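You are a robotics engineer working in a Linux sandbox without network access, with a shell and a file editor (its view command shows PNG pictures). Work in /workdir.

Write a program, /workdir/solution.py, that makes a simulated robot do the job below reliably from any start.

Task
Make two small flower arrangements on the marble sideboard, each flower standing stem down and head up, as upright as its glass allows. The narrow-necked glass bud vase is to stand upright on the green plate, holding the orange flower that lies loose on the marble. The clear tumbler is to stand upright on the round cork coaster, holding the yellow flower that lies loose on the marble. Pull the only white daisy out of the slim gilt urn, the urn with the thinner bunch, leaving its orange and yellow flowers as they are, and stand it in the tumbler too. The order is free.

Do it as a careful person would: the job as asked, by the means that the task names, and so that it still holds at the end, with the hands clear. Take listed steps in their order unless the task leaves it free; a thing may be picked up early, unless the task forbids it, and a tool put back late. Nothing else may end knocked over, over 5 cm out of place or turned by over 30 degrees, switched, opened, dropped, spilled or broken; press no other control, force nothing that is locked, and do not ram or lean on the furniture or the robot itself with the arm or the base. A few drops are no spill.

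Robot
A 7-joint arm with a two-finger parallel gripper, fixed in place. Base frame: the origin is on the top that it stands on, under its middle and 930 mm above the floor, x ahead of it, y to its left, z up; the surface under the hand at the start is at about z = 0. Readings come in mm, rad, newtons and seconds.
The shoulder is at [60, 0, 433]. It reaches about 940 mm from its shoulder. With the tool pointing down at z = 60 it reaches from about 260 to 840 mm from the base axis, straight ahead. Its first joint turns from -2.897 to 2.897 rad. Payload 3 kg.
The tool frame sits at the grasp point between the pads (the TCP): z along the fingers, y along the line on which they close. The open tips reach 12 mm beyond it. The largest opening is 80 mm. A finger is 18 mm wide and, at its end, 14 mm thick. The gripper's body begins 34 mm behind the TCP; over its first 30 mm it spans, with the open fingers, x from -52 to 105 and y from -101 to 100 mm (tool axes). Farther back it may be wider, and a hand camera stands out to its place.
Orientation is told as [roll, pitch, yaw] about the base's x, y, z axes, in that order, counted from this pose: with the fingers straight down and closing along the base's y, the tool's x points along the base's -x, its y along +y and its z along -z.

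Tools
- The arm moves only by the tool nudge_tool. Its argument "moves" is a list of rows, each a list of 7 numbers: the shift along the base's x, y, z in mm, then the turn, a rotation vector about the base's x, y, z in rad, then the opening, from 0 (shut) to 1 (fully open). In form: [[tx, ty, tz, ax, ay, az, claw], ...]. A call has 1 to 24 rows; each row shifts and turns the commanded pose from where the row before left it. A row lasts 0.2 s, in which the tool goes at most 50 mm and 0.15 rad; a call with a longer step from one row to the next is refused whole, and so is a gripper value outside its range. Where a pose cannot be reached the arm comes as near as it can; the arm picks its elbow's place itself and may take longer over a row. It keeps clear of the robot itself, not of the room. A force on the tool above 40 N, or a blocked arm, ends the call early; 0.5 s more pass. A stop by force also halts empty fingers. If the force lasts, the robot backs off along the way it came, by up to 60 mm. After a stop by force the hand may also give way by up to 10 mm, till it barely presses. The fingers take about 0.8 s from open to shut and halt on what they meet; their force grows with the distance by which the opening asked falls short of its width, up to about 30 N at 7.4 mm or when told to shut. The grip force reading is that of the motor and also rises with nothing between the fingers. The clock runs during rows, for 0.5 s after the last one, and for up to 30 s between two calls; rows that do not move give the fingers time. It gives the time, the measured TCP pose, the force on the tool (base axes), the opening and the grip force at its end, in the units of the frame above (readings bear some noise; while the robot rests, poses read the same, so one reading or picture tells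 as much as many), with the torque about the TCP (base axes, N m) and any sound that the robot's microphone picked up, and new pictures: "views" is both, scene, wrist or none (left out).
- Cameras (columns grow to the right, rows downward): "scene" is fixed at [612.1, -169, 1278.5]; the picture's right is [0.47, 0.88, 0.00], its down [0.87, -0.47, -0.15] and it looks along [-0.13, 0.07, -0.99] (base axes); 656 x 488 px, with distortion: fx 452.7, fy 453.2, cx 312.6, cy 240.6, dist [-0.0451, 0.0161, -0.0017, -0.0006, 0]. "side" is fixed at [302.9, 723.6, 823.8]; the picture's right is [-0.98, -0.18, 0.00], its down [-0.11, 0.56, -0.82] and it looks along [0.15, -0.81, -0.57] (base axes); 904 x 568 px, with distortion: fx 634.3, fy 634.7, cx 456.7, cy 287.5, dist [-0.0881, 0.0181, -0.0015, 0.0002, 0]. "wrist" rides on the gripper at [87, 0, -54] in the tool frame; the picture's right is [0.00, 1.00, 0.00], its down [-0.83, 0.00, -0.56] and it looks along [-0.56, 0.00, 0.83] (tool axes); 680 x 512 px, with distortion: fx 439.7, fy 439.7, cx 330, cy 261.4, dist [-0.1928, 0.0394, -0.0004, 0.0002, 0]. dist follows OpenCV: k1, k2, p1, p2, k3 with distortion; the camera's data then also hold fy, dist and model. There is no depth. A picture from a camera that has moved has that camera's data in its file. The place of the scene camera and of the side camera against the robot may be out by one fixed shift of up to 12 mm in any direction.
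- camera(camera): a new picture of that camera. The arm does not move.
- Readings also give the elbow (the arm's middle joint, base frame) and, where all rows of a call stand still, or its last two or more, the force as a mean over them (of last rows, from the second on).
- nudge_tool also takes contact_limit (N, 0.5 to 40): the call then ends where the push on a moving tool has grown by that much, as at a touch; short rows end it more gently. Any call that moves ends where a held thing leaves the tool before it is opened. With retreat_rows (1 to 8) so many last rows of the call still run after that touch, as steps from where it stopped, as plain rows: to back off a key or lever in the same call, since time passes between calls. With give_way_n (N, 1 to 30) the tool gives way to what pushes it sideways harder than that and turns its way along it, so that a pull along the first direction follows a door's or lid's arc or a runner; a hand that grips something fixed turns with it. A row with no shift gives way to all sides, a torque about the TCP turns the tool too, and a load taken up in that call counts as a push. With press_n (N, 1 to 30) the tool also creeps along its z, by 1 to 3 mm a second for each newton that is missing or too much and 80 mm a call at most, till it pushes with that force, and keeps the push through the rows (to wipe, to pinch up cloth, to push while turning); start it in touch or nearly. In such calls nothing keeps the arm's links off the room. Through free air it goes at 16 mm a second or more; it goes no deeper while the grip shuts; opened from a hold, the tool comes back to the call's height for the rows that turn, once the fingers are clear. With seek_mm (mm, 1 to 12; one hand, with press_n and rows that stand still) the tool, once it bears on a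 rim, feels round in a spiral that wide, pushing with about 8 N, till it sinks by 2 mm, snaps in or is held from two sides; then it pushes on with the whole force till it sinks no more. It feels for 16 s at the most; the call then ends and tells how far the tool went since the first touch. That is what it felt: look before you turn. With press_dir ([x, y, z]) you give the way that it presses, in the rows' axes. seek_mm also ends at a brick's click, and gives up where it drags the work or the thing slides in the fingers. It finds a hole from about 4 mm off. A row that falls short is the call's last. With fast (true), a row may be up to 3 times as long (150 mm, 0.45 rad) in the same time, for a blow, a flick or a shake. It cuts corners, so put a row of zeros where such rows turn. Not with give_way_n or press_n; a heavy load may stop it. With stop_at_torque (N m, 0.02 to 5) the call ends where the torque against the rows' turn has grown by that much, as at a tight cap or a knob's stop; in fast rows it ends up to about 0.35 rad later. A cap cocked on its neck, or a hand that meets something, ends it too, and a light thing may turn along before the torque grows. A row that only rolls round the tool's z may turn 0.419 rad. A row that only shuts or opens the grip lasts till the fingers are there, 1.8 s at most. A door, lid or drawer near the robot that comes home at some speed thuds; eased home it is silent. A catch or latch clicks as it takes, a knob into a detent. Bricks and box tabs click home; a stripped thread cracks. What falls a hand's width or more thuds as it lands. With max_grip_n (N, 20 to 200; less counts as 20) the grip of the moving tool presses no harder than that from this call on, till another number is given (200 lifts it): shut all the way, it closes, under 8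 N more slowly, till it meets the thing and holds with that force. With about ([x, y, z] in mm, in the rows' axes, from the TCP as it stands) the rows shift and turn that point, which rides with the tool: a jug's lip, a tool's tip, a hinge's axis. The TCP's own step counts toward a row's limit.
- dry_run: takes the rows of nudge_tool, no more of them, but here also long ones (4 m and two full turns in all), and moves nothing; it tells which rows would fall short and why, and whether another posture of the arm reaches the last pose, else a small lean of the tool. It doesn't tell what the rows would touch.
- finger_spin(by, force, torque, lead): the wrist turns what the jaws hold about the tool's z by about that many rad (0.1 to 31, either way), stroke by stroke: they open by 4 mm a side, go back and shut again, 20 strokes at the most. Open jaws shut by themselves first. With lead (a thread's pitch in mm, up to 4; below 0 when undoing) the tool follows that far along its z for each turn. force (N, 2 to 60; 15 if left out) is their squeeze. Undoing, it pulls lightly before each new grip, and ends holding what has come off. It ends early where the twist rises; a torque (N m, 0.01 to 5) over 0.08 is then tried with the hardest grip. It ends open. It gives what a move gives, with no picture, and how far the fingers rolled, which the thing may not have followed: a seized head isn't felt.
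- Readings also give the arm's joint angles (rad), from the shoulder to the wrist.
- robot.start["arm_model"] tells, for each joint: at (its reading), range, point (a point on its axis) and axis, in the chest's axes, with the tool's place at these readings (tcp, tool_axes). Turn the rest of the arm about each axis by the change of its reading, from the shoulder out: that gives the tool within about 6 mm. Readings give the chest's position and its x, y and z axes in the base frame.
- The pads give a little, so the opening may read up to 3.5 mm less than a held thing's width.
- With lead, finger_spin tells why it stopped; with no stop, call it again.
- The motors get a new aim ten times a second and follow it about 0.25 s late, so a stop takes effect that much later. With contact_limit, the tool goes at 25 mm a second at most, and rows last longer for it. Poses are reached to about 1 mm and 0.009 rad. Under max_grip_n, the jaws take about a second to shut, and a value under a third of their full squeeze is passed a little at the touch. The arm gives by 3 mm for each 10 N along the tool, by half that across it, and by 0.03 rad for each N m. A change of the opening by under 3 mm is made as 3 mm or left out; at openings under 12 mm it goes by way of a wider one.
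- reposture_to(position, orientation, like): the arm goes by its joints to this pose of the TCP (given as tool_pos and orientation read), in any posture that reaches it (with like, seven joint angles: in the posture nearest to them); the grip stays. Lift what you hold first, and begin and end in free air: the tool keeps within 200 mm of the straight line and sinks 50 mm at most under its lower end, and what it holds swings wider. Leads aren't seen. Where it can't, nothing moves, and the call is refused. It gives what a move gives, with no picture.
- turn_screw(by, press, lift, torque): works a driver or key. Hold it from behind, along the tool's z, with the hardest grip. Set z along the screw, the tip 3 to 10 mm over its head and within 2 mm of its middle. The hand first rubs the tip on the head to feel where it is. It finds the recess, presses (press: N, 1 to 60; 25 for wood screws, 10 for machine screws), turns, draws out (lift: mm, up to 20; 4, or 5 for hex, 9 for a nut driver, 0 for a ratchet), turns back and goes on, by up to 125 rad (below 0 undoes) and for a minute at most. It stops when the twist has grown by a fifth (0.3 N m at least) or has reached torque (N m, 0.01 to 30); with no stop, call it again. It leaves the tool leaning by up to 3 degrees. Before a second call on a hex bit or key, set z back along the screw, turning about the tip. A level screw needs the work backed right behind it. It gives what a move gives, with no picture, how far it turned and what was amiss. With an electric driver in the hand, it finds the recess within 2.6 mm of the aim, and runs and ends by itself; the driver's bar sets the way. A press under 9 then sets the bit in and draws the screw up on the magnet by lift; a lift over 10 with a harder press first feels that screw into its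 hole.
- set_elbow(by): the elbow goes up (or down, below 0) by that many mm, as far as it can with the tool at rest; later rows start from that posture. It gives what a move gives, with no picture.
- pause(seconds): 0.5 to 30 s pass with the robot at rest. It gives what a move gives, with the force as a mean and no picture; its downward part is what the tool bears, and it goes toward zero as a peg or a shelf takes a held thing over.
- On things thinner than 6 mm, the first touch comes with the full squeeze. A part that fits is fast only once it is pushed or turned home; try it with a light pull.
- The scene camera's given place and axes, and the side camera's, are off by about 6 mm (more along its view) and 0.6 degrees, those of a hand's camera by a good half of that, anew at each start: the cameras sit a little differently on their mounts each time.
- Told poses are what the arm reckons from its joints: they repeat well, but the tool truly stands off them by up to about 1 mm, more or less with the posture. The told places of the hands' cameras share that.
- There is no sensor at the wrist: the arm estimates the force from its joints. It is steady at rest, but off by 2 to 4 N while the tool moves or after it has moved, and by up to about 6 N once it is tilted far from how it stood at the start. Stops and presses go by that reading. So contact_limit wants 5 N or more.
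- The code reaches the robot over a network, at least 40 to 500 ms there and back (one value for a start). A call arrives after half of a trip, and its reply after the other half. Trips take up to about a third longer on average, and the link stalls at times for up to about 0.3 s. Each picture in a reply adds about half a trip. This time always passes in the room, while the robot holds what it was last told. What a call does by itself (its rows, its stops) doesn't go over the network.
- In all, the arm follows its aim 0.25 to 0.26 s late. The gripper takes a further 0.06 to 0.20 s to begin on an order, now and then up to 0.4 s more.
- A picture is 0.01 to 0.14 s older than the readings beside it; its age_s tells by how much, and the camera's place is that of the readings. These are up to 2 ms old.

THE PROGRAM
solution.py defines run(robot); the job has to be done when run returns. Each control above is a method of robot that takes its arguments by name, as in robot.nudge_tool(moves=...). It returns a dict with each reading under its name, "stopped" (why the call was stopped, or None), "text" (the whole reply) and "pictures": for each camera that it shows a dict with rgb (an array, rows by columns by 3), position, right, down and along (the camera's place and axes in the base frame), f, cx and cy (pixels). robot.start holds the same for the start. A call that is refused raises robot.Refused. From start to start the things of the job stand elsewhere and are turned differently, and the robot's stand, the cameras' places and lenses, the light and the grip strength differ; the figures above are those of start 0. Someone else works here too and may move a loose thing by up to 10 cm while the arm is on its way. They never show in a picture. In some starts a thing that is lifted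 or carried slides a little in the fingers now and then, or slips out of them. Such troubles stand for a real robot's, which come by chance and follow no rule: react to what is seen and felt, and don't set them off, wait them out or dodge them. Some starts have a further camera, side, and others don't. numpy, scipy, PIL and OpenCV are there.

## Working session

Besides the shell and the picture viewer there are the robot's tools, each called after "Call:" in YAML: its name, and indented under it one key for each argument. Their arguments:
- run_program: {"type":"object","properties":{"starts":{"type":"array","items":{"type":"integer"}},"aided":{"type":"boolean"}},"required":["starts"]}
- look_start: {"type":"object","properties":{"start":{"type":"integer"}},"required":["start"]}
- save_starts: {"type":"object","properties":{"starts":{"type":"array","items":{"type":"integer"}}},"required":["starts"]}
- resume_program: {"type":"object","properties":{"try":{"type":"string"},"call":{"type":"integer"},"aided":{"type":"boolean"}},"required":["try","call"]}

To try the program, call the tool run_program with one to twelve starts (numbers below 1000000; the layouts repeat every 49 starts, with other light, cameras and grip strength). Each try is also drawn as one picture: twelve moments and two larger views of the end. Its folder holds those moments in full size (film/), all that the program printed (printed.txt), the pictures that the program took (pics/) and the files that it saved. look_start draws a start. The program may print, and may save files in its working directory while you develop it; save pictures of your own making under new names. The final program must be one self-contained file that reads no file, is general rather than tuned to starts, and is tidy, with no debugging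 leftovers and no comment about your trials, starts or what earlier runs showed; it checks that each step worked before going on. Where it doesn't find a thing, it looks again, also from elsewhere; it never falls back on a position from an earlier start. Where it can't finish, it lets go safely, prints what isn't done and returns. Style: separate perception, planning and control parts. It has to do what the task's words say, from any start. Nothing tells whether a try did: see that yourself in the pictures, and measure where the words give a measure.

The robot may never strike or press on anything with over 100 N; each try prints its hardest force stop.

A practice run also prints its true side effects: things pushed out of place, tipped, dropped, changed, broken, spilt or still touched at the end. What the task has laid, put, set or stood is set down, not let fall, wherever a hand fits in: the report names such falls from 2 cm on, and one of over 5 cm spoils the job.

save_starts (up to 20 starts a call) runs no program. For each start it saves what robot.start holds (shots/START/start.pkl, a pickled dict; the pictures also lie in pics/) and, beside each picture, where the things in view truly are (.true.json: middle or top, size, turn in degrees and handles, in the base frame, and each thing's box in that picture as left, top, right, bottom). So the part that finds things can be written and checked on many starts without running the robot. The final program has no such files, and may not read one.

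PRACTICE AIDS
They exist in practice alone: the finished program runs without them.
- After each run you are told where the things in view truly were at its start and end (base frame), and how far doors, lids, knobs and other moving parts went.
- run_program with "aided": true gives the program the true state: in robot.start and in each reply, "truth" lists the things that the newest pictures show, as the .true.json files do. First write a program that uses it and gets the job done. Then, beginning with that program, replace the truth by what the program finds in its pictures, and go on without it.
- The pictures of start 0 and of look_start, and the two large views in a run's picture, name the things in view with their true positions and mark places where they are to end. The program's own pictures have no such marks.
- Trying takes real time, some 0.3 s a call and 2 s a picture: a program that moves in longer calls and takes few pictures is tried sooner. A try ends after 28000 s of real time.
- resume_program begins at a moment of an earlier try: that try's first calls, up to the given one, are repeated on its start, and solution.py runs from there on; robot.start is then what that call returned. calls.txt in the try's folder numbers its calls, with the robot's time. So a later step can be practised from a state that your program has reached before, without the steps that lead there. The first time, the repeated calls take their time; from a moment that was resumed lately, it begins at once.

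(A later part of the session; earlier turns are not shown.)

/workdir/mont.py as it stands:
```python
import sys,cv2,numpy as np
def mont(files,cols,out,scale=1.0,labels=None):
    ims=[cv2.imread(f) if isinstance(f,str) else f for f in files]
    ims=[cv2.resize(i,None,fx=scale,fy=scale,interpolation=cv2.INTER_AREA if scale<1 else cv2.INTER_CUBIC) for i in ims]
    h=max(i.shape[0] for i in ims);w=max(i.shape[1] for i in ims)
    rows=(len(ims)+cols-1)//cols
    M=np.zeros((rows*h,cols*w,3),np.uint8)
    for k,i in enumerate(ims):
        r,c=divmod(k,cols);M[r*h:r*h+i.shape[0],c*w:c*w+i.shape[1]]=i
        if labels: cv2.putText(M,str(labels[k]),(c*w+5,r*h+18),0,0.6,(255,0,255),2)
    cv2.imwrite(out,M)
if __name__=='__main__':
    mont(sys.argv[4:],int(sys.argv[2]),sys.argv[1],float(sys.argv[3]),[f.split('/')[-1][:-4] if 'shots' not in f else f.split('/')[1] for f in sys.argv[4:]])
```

View /workdir/v/a.png

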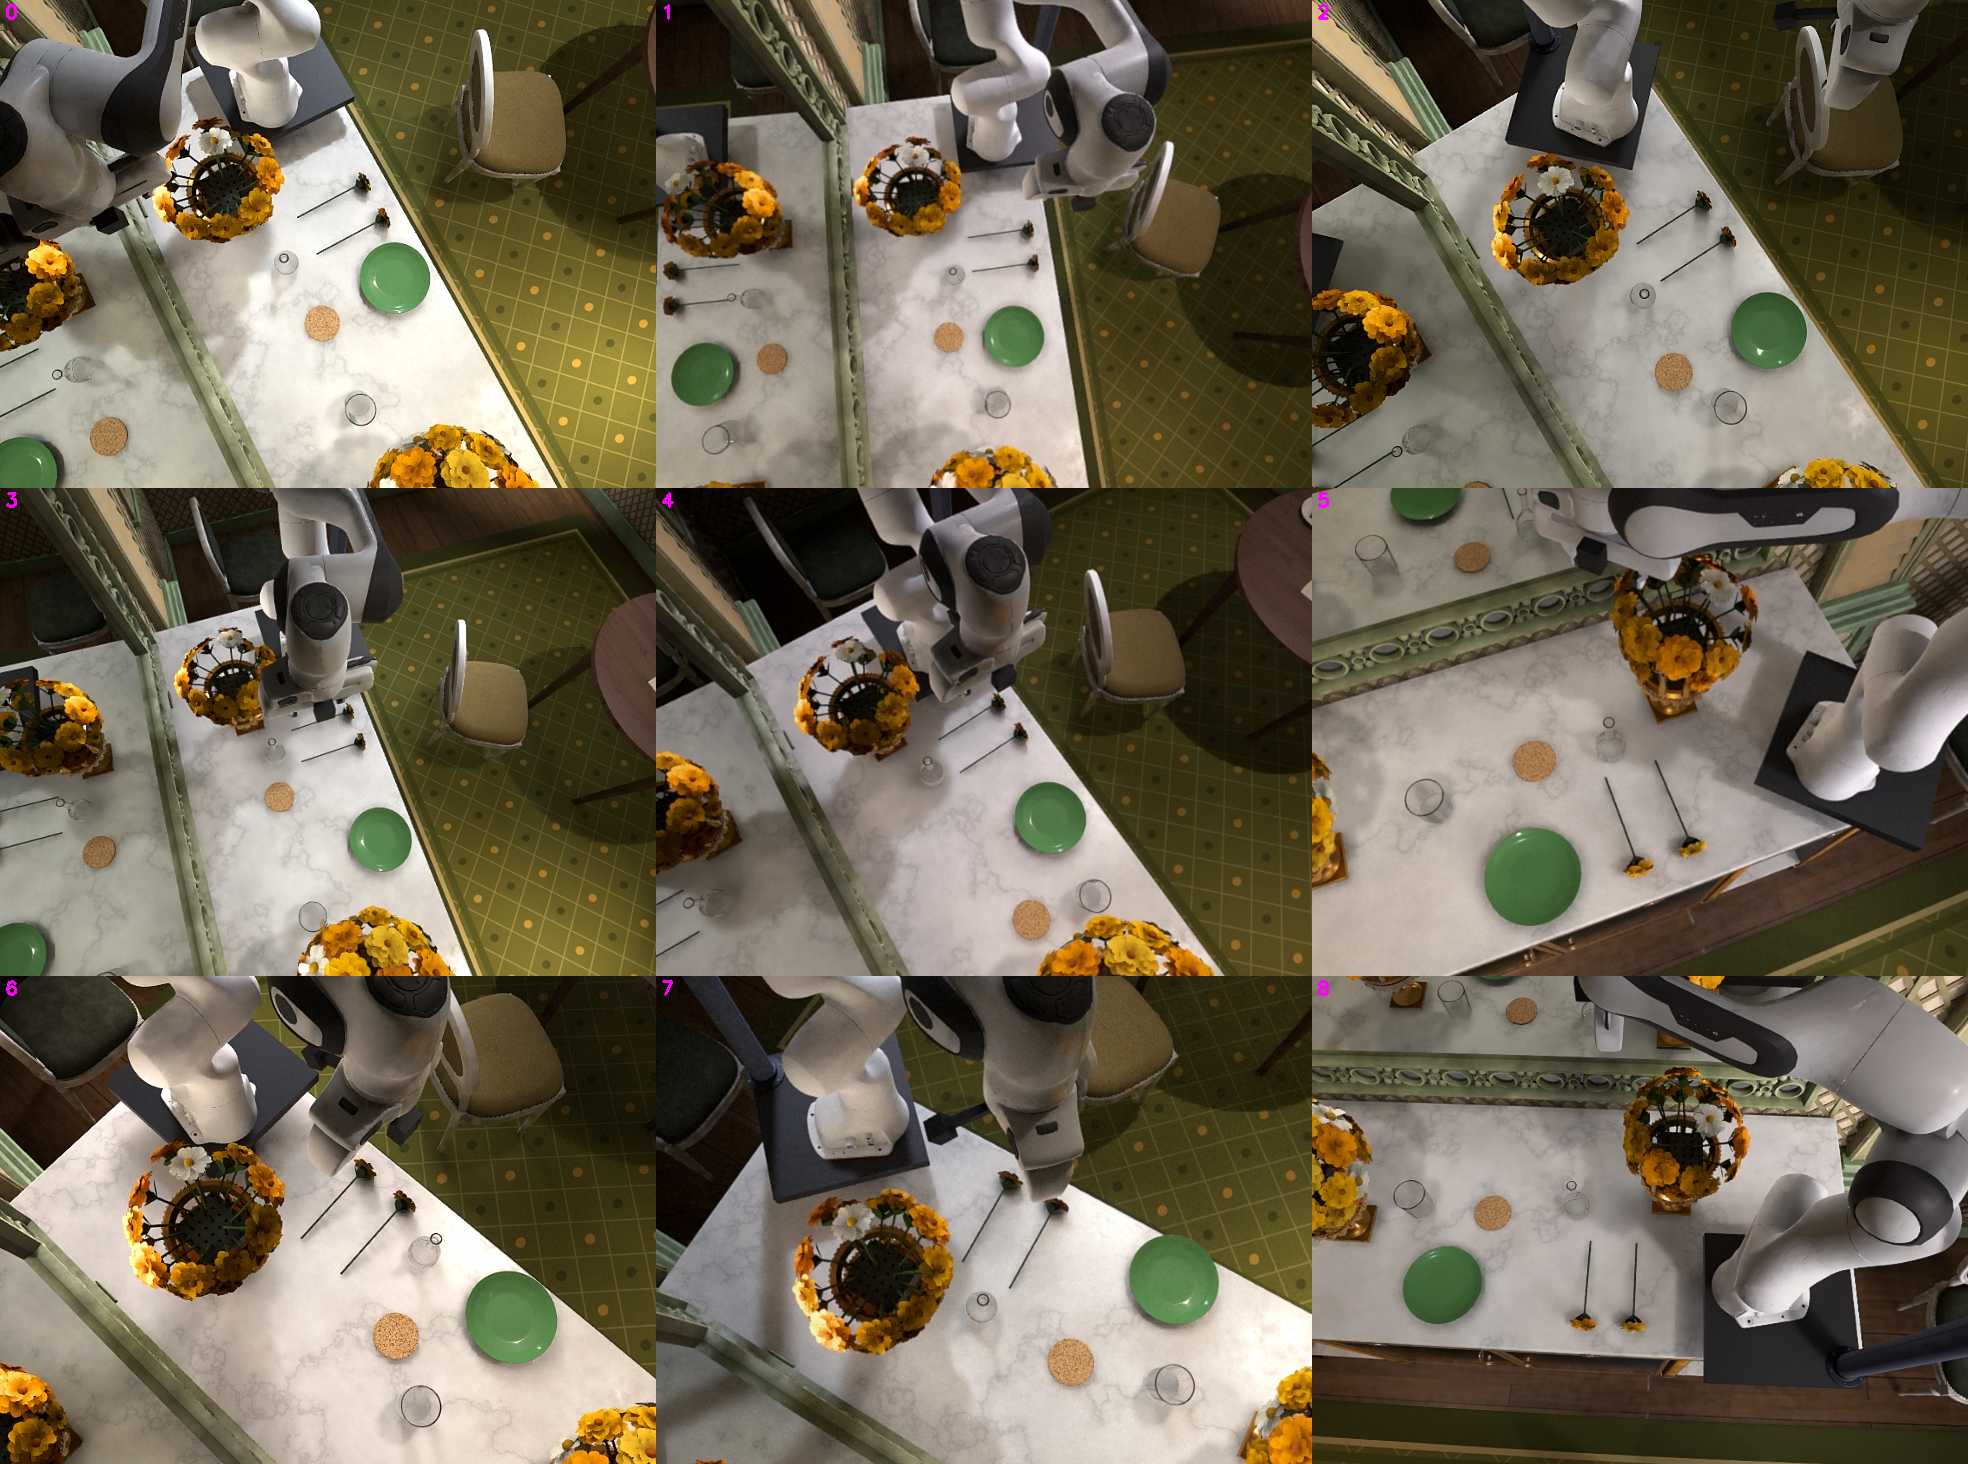

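View /workdir/v/b.png

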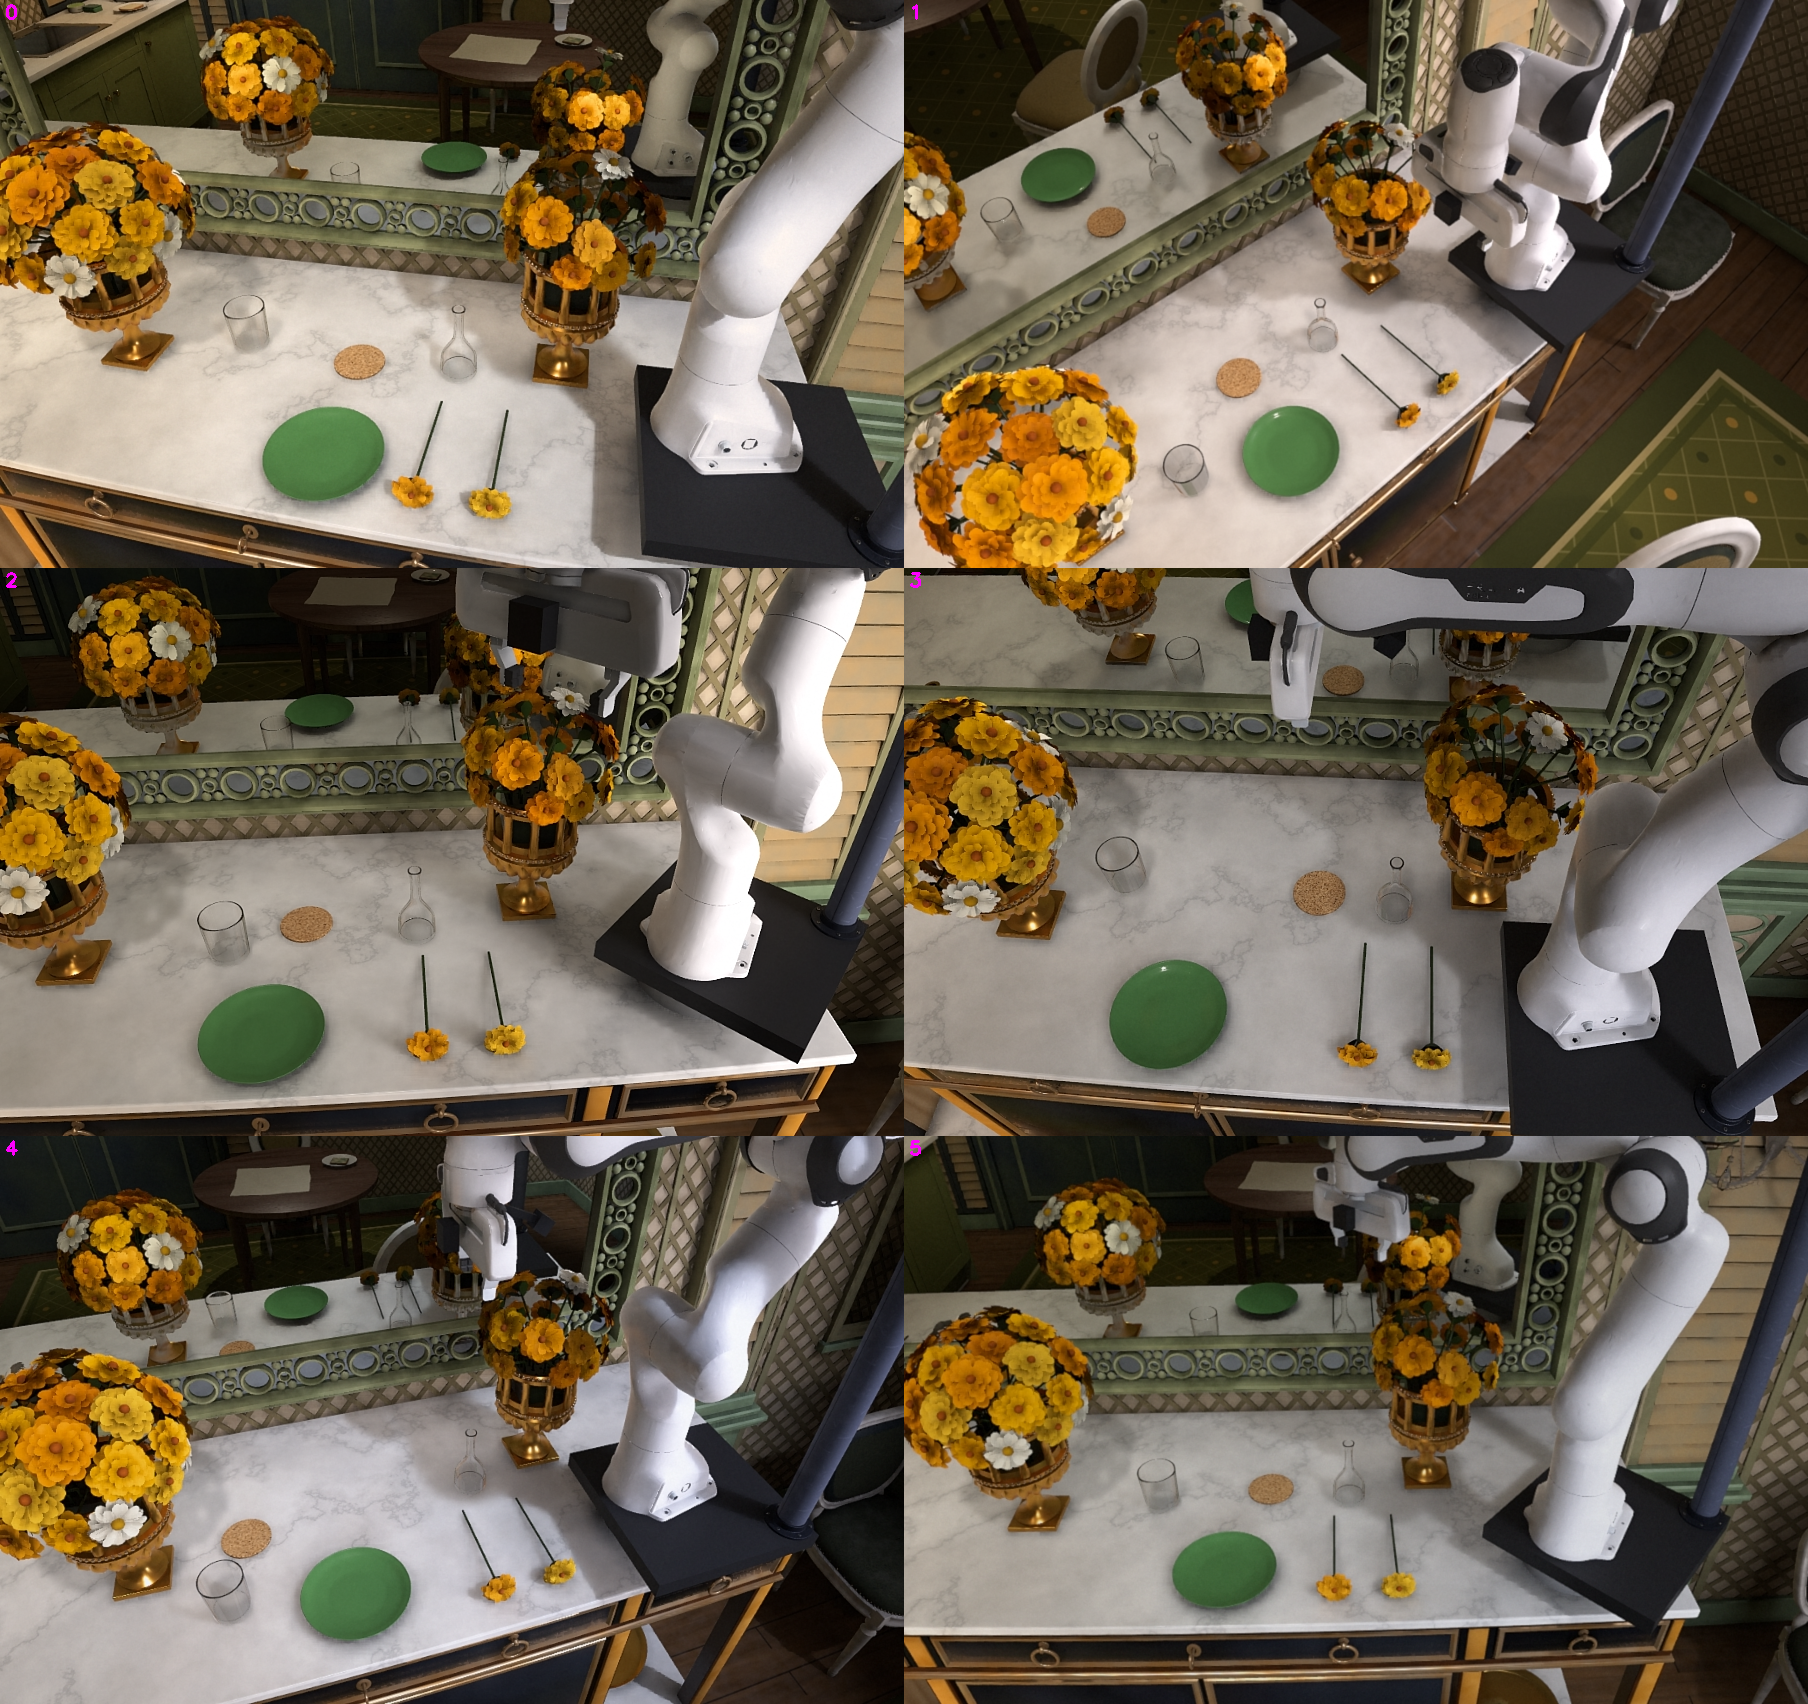

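```bash
cd /workdir; cat > summ2.py <<'E'
import pickle,json,glob,os,numpy as np
def truth(i):
    th={}
    for f in glob.glob(f'shots/{i}/pics/*.true.json'):
        for t in json.load(open(f))['things']:
            th[(t['name'],tuple(t.get('centre',t.get('top'))))]=t
    return th
if __name__=='__main__':
  for i in sorted(int(x) for x in os.listdir('shots')):
    s=pickle.load(open(f'shots/{i}/start.pkl','rb'))
    th=truth(i)
    d=[t for k,t in th.items() if k[0]=='silk daisy'][0]
    a=np.radians(d['yaw']-180 if d['yaw']>0 else d['yaw']+180)
    R=np.array([[np.cos(a),-np.sin(a)],[np.sin(a),np.cos(a)]])
    o=np.array(d['centre'][:2])
    f=lambda p:np.round(R.T@(np.array(p[:2])-o)).astype(int).tolist()
    g=lambda n:[(f(k[1]),int(np.hypot(*k[1][:2]))) for k,t in th.items() if k[0]==n and ('centre' in t or n in('coaster','side plate'))]
    print(i,int(np.degrees(a)),'base',f([0,0]),'V',*g('bud vase'),'T',*g('tumbler'),'C',*g('coaster'),'P',*g('side plate'),'F',*sorted(x[0] for x in g('spare silk marigold')),len(s['pictures']), set(k[0] for k in th)-{'bud vase','tumbler','coaster','side plate','spare silk marigold','silk daisy','silk marigold'}, f(s['pictures']['scene']['position']),f(s['tool_pos']))
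E
python3 summ2.py
```

```text
0 0 base [-238, 185] V ([227, 18], 494) T ([658, 13], 912) C ([422, 29], 678) P ([405, 269], 648) F [122, 219] [242, 219] 3 set() [374, 16] [94, -170]
1 0 base [-238, 235] V ([249, 47], 522) T ([664, 133], 907) C ([453, 1], 729) P ([474, 218], 712) F [122, 219] [242, 219] 3 set() [349, 93] [164, 317]
2 -45 base [-238, 185] V ([250, 43], 507) T ([594, 72], 839) C ([460, 4], 721) P ([504, 274], 747) F [122, 219] [242, 219] 3 set() [269, 3] [121, 436]
3 0 base [-138, 235] V ([193, 29], 389) T ([708, -3], 878) C ([336, 1], 528) P ([566, 270], 704) F [122, 219] [242, 219] 3 set() [587, 37] [309, 130]
4 0 base [-138, 235] V ([203, 35], 395) T ([713, 211], 851) C ([682, 51], 840) P ([491, 249], 629) F [122, 219] [242, 219] 3 set() [518, -39] [250, 175]
5 -45 base [-239, 235] V ([208, 45], 485) T ([614, 51], 872) C ([380, 13], 658) P ([452, 262], 691) F [121, 218] [241, 218] 3 set() [333, 517] [182, 5]
6 0 base [-238, 185] V ([349, 261], 591) T ([539, -1], 798) C ([420, 83], 665) P ([579, 280], 822) F [122, 219] [242, 219] 3 set() [340, -120] [194, 173]
7 -45 base [-239, 235] V ([209, 36], 489) T ([622, 86], 873) C ([432, 32], 701) P ([547, 302], 788) F [121, 218] [241, 218] 3 set() [260, -98] [167, 169]
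8 0 base [-188, 235] V ([284, 16], 520) T ([703, 32], 913) C ([509, 39], 724) P ([604, 242], 792) F [122, 219] [242, 219] 3 set() [132, 524] [172, -39]
9 -45 base [-239, 235] V ([193, 13], 485) T ([662, 180], 902) C ([438, 68], 697) P ([445, 290], 686) F [121, 218] [241, 218] 3 set() [189, -74] [124, 344]
10 -45 base [-189, 185] V ([320, 110], 514) T ([659, -3], 868) C ([494, 42], 697) P ([528, 245], 718) F [121, 218] [241, 218] 3 set() [322, -50] [185, 220]
11 -45 base [-239, 235] V ([293, 15], 576) T ([598, 281], 837) C ([449, 2], 726) P ([407, 257], 645) F [121, 218] [241, 218] 3 set() [379, -98] [246, 241]
12 0 base [-188, 235] V ([279, 41], 505) T ([622, 45], 831) C ([412, 113], 612) P ([599, 245], 787) F [122, 219] [242, 219] 3 set() [438, 31] [219, 328]
13 0 base [-138, 235] V ([221, 19], 418) T ([672, 10], 840) C ([459, 3], 640) P ([482, 262], 620) F [122, 219] [242, 219] 3 set() [590, 55] [99, -73]
14 -45 base [-239, 235] V ([238, 30], 518) T ([643, 143], 887) C ([482, 49], 744) P ([429, 283], 669) F [121, 218] [241, 218] 3 set() [125, 482] [172, 85]
15 -45 base [-239, 235] V ([291, 18], 572) T ([647, 74], 900) C ([441, 25], 711) P ([530, 264], 769) F [121, 218] [241, 218] 3 set() [389, -101] [304, 242]
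16 -45 base [-189, 185] V ([246, 3], 471) T ([711, 187], 900) C ([604, 20], 809) P ([502, 247], 693) F [121, 218] [241, 218] 3 set() [462, 324] [151, -63]
17 0 base [-238, 235] V ([351, 154], 594) T ([636, 8], 902) C ([482, 36], 746) P ([551, 280], 790) F [122, 219] [242, 219] 3 set() [281, 3] [191, 278]
18 -45 base [-239, 235] V ([286, 6], 572) T ([593, 0], 864) C ([444, 4], 720) P ([495, 270], 734) F [121, 218] [241, 218] 3 set() [277, 25] [186, 90]
19 -45 base [-189, 185] V ([234, 37], 447) T ([709, 70], 905) C ([528, 49], 729) P ([556, 279], 751) F [121, 218] [241, 218] 3 set() [199, 130] [293, 386]
20 0 base [-188, 235] V ([336, 184], 526) T ([669, 33], 880) C ([442, -3], 673) P ([556, 258], 744) F [122, 219] [242, 219] 3 set() [431, 41] [291, 243]
21 -45 base [-239, 235] V ([439, 5], 715) T ([607, -4], 878) C ([356, 182], 597) P ([623, 248], 862) F [121, 218] [241, 218] 3 set() [40, 255] [305, 339]
22 0 base [-188, 235] V ([187, 34], 425) T ([645, 242], 833) C ([571, 41], 783) P ([416, 249], 604) F [122, 219] [242, 219] 3 set() [357, -27] [221, 340]
23 -45 base [-239, 235] V ([262, 25], 543) T ([615, 82], 867) C ([407, 12], 682) P ([427, 277], 667) F [121, 218] [241, 218] 3 set() [546, 163] [169, 376]
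24 -45 base [-238, 185] V ([185, 1], 461) T ([593, 223], 831) C ([418, 84], 663) P ([387, 268], 630) F [122, 219] [242, 219] 3 set() [290, 372] [5, -109]
25 0 base [-138, 235] V ([332, 60], 501) T ([706, 94], 855) C ([451, 64], 613) P ([599, 307], 740) F [122, 219] [242, 219] 3 set() [353, 103] [307, -63]
26 -45 base [-238, 185] V ([187, 33], 451) T ([611, 25], 864) C ([406, 34], 661) P ([619, 259], 860) F [122, 219] [242, 219] 3 set() [172, 278] [206, 2]
27 -45 base [-239, 235] V ([269, 45], 542) T ([591, 68], 846) C ([457, 54], 718) P ([530, 264], 769) F [121, 218] [241, 218] 3 set() [257, -76] [207, 279]
28 -45 base [-239, 235] V ([189, 37], 471) T ([655, 109], 902) C ([439, 66], 698) P ([439, 267], 678) F [121, 218] [241, 218] 3 set() [377, 66] [167, 364]
29 -45 base [-239, 235] V ([240, 40], 517) T ([664, 224], 903) C ([435, 2], 712) P ([425, 288], 666) F [121, 218] [241, 218] 3 set() [261, 371] [285, 84]
30 -45 base [-239, 235] V ([304, -3], 592) T ([642, 246], 881) C ([444, -3], 723) P ([429, 240], 668) F [121, 218] [241, 218] 3 set() [166, -67] [246, 227]
31 -45 base [-238, 185] V ([334, 35], 592) T ([588, 18], 843) C ([458, -1], 720) P ([562, 269], 804) F [122, 219] [242, 219] 3 set() [287, 441] [232, 8]
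32 -45 base [-189, 185] V ([260, 42], 470) T ([693, 17], 897) C ([405, 5], 620) P ([418, 257], 610) F [121, 218] [241, 218] 3 set() [485, 476] [245, -37]
33 0 base [-138, 235] V ([215, 0], 424) T ([714, 46], 872) C ([479, 49], 644) P ([516, 295], 656) F [122, 219] [242, 219] 3 set() [355, -12] [261, 343]
34 0 base [-138, 235] V ([259, 0], 461) T ([703, 120], 848) C ([443, 55], 608) P ([464, 271], 603) F [122, 219] [242, 219] 3 set() [238, 414] [306, -96]
35 -45 base [-239, 235] V ([288, 25], 567) T ([616, 146], 859) C ([431, 11], 706) P ([417, 276], 657) F [121, 218] [241, 218] 3 set() [435, 14] [106, 91]
36 -45 base [-239, 235] V ([331, 153], 575) T ([555, 26], 821) C ([419, 3], 697) P ([578, 211], 817) F [121, 218] [241, 218] 3 set() [-9, 367] [164, 40]
37 0 base [-238, 185] V ([240, 11], 508) T ([673, 82], 916) C ([434, -4], 698) P ([477, 283], 721) F [122, 219] [242, 219] 3 set() [352, -84] [170, 125]
38 -45 base [-239, 235] V ([209, 29], 492) T ([595, 98], 845) C ([441, 25], 711) P ([591, 290], 831) F [121, 218] [241, 218] 3 set() [522, -47] [104, -17]
39 -45 base [-239, 235] V ([180, 46], 459) T ([561, 25], 826) C ([441, 25], 711) P ([485, 259], 724) F [121, 218] [241, 218] 3 set() [224, 377] [7, -116]
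40 0 base [-138, 235] V ([348, 192], 487) T ([717, 105], 864) C ([450, 0], 633) P ([618, 268], 756) F [122, 219] [242, 219] 3 set() [458, 64] [306, 370]
41 -45 base [-239, 235] V ([210, 32], 492) T ([653, 128], 898) C ([333, 6], 615) P ([479, 204], 719) F [121, 218] [241, 218] 3 set() [587, 244] [183, 415]
42 0 base [-138, 235] V ([235, 30], 425) T ([713, 55], 869) C ([424, 55], 590) P ([426, 250], 564) F [122, 219] [242, 219] 3 set() [454, 440] [346, 128]
43 0 base [-238, 235] V ([305, 52], 573) T ([658, 66], 911) C ([460, 63], 718) P ([440, 272], 679) F [122, 219] [242, 219] 3 set() [226, 90] [267, 239]
44 -45 base [-239, 235] V ([278, 16], 561) T ([636, 189], 875) C ([464, -3], 741) P ([416, 249], 654) F [121, 218] [241, 218] 3 set() [321, -10] [78, -90]
45 0 base [-238, 235] V ([259, 43], 532) T ([657, 16], 921) C ([426, 52], 688) P ([595, 306], 836) F [122, 219] [242, 219] 3 set() [583, 310] [37, -19]
46 -45 base [-239, 235] V ([261, 1], 552) T ([635, 82], 887) C ([444, 52], 707) P ([446, 284], 686) F [121, 218] [241, 218] 3 set() [314, 175] [58, -59]
47 45 base [-239, 235] V ([254, 32], 533) T ([654, 23], 917) C ([370, 124], 618) P ([638, 256], 877) F [121, 218] [240, 219] 3 set() [197, 3] [312, 296]
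48 45 base [-239, 235] V ([212, 38], 492) T ([658, 68], 912) C ([452, 56], 713) P ([614, 283], 854) F [121, 218] [240, 219] 3 set() [612, 238] [197, 159]
49 0 base [-238, 185] V ([227, 18], 494) T ([658, 13], 912) C ([422, 29], 678) P ([405, 269], 648) F [122, 219] [242, 219] 3 set() [467, 447] [234, 15]
50 0 base [-238, 235] V ([249, 47], 522) T ([664, 133], 907) C ([453, 1], 729) P ([474, 218], 712) F [122, 219] [242, 219] 3 set() [229, -16] [216, 270]
51 -45 base [-238, 185] V ([250, 43], 507) T ([594, 72], 839) C ([460, 4], 721) P ([504, 274], 747) F [122, 219] [242, 219] 3 set() [160, 127] [154, 482]
52 0 base [-138, 235] V ([193, 29], 389) T ([708, -3], 878) C ([336, 1], 528) P ([566, 270], 704) F [122, 219] [242, 219] 3 set() [366, 444] [47, -107]
53 0 base [-138, 235] V ([203, 35], 395) T ([713, 211], 851) C ([682, 51], 840) P ([491, 249], 629) F [122, 219] [242, 219] 3 set() [222, 468] [216, -133]
54 -45 base [-239, 235] V ([208, 45], 485) T ([614, 51], 872) C ([380, 13], 658) P ([452, 262], 691) F [121, 218] [241, 218] 3 set() [314, 496] [203, -34]
55 0 base [-238, 185] V ([349, 261], 591) T ([539, -1], 798) C ([420, 83], 665) P ([579, 280], 822) F [122, 219] [242, 219] 3 set() [136, 516] [126, 44]
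56 -45 base [-239, 235] V ([209, 36], 489) T ([622, 86], 873) C ([432, 32], 701) P ([547, 302], 788) F [121, 218] [241, 218] 3 set() [126, 183] [147, 482]
57 0 base [-188, 235] V ([284, 16], 520) T ([703, 32], 913) C ([509, 39], 724) P ([604, 242], 792) F [122, 219] [242, 219] 3 set() [446, -8] [322, 55]
58 -45 base [-239, 235] V ([193, 13], 485) T ([662, 180], 902) C ([438, 68], 697) P ([445, 290], 686) F [121, 218] [241, 218] 3 set() [351, 83] [123, 327]
59 -45 base [-189, 185] V ([320, 110], 514) T ([659, -3], 868) C ([494, 42], 697) P ([528, 245], 718) F [121, 218] [241, 218] 3 set() [287, 225] [308, -46]
```

```bash
cd /workdir; python3 mont.py v/a.png 2 1 shots/47/pics/000_side.png shots/48/pics/000_side.png shots/47/pics/000_scene.png shots/48/pics/000_scene.png shots/36/pics/000_scene.png shots/21/pics/000_scene.png; python3 mont.py v/b.png 3 1 $(for i in 0 1 2 3 5 7 14 16 45; do echo shots/$i/pics/000_wrist.png; done)
python3 -c "
import pickle
for i in range(0,60):
    s=pickle.load(open(f'shots/{i}/start.pkl','rb'))
    p=s['pictures']
    if i%4==0: print(i,[(c,p[c]['rgb'].shape[:2],p[c]['f'],p[c]['cx'],p[c]['cy'],p[c]['dist'][:2].tolist(),p[c]['model']) for c in p], s['chest position'], s['arm_model']['point'][0])
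"
```

```text
0 [('scene', (488, 656), 452.7, 312.6, 240.6, [-0.0451, 0.0161], 'radial'), ('wrist', (512, 680), 439.7, 330.0, 261.4, [-0.1928, 0.0394], 'radial'), ('side', (568, 904), 634.3, 456.7, 287.5, [-0.0881, 0.0181], 'radial')] [0.1, -0.1, 432.9] [60.0, 0.0, 0.0]
4 [('scene', (488, 656), 427.9, 312.6, 240.6, [-0.0451, 0.0161], 'radial'), ('wrist', (512, 680), 439.7, 330.0, 261.4, [-0.1928, 0.0394], 'radial'), ('side', (568, 904), 585.3, 456.7, 287.5, [-0.0881, 0.0181], 'radial')] [-0.1, -0.1, 433.1] [60.0, 0.0, 0.0]
8 [('scene', (488, 656), 511.4, 312.6, 240.6, [-0.0451, 0.0161], 'radial'), ('wrist', (512, 680), 439.7, 330.0, 261.4, [-0.1928, 0.0394], 'radial'), ('side', (568, 904), 713.3, 456.7, 287.5, [-0.0881, 0.0181], 'radial')] [0.2, 0.0, 432.9] [60.0, 0.0, 0.0]
12 [('scene', (488, 656), 425.3, 312.6, 240.6, [-0.0451, 0.0161], 'radial'), ('wrist', (512, 680), 439.7, 330.0, 261.4, [-0.1928, 0.0394], 'radial'), ('side', (568, 904), 649.3, 456.7, 287.5, [-0.0881, 0.0181], 'radial')] [0.2, -0.1, 433.0] [60.0, 0.0, 0.0]
16 [('scene', (488, 656), 465.1, 312.6, 240.6, [-0.0451, 0.0161], 'radial'), ('wrist', (512, 680), 439.7, 330.0, 261.4, [-0.1928, 0.0394], 'radial'), ('side', (568, 904), 579.4, 456.7, 287.5, [-0.0881, 0.0181], 'radial')] [-0.0, 0.1, 433.2] [60.0, 0.0, 0.0]
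20 [('scene', (488, 656), 405.9, 312.6, 240.6, [-0.0451, 0.0161], 'radial'), ('wrist', (512, 680), 439.7, 330.0, 261.4, [-0.1928, 0.0394], 'radial'), ('side', (568, 904), 713.3, 456.7, 287.5, [-0.0881, 0.0181], 'radial')] [-0.0, -0.0, 433.1] [60.0, 0.0, 0.0]
24 [('scene', (488, 656), 555.5, 312.6, 240.6, [-0.0451, 0.0161], 'radial'), ('wrist', (512, 680), 439.7, 330.0, 261.4, [-0.1928, 0.0394], 'radial'), ('side', (568, 904), 713.3, 456.7, 287.5, [-0.0881, 0.0181], 'radial')] [0.0, -0.0, 432.9] [60.0, 0.0, 0.0]
28 [('scene', (488, 656), 394.6, 312.6, 240.6, [-0.0451, 0.0161], 'radial'), ('wrist', (512, 680), 439.7, 330.0, 261.4, [-0.1928, 0.0394], 'radial'), ('side', (568, 904), 442.1, 456.7, 287.5, [-0.0881, 0.0181], 'radial')] [0.2, -0.1, 433.0] [60.0, 0.0, 0.0]
32 [('scene', (488, 656), 511.6, 312.6, 240.6, [-0.0451, 0.0161], 'radial'), ('wrist', (512, 680), 439.7, 330.0, 261.4, [-0.1928, 0.0394], 'radial'), ('side', (568, 904), 600.6, 456.7, 287.5, [-0.0881, 0.0181], 'radial')] [0.1, -0.1, 432.9] [60.0, 0.0, 0.0]
36 [('scene', (488, 656), 649.6, 312.6, 240.6, [-0.0451, 0.0161], 'radial'), ('wrist', (512, 680), 439.7, 330.0, 261.4, [-0.1928, 0.0394], 'radial'), ('side', (568, 904), 592.8, 456.7, 287.5, [-0.0881, 0.0181], 'radial')] [-0.1, -0.0, 433.0] [60.0, 0.0, 0.0]
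40 [('scene', (488, 656), 394.6, 312.6, 240.6, [-0.0451, 0.0161], 'radial'), ('wrist', (512, 680), 439.7, 330.0, 261.4, [-0.1928, 0.0394], 'radial'), ('side', (568, 904), 713.3, 456.7, 287.5, [-0.0881, 0.0181], 'radial')] [-0.2, 0.1, 433.2] [60.0, 0.0, 0.0]
44 [('scene', (488, 656), 547.1, 312.6, 240.6, [-0.0451, 0.0161], 'radial'), ('wrist', (512, 680), 439.7, 330.0, 261.4, [-0.1928, 0.0394], 'radial'), ('side', (568, 904), 596.9, 456.7, 287.5, [-0.0881, 0.0181], 'radial')] [-0.0, 0.0, 433.1] [60.0, 0.0, 0.0]
48 [('scene', (488, 656), 426.5, 312.6, 240.6, [-0.0451, 0.0161], 'radial'), ('wrist', (512, 680), 439.7, 330.0, 261.4, [-0.1928, 0.0394], 'radial'), ('side', (568, 904), 671.7, 456.7, 287.5, [-0.0881, 0.0181], 'radial')] [-0.2, 0.1, 433.2] [60.0, 0.0, 0.0]
52 [('scene', (488, 656), 475.6, 312.6, 240.6, [-0.0451, 0.0161], 'radial'), ('wrist', (512, 680), 439.7, 330.0, 261.4, [-0.1928, 0.0394], 'radial'), ('side', (568, 904), 530.1, 456.7, 287.5, [-0.0881, 0.0181], 'radial')] [0.2, 0.0, 433.1] [60.0, 0.0, 0.0]
56 [('scene', (488, 656), 486.9, 312.6, 240.6, [-0.0451, 0.0161], 'radial'), ('wrist', (512, 680), 439.7, 330.0, 261.4, [-0.1928, 0.0394], 'radial'), ('side', (568, 904), 597.7, 456.7, 287.5, [-0.0881, 0.0181], 'radial')] [-0.1, -0.0, 433.1] [60.0, 0.0, 0.0]
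```

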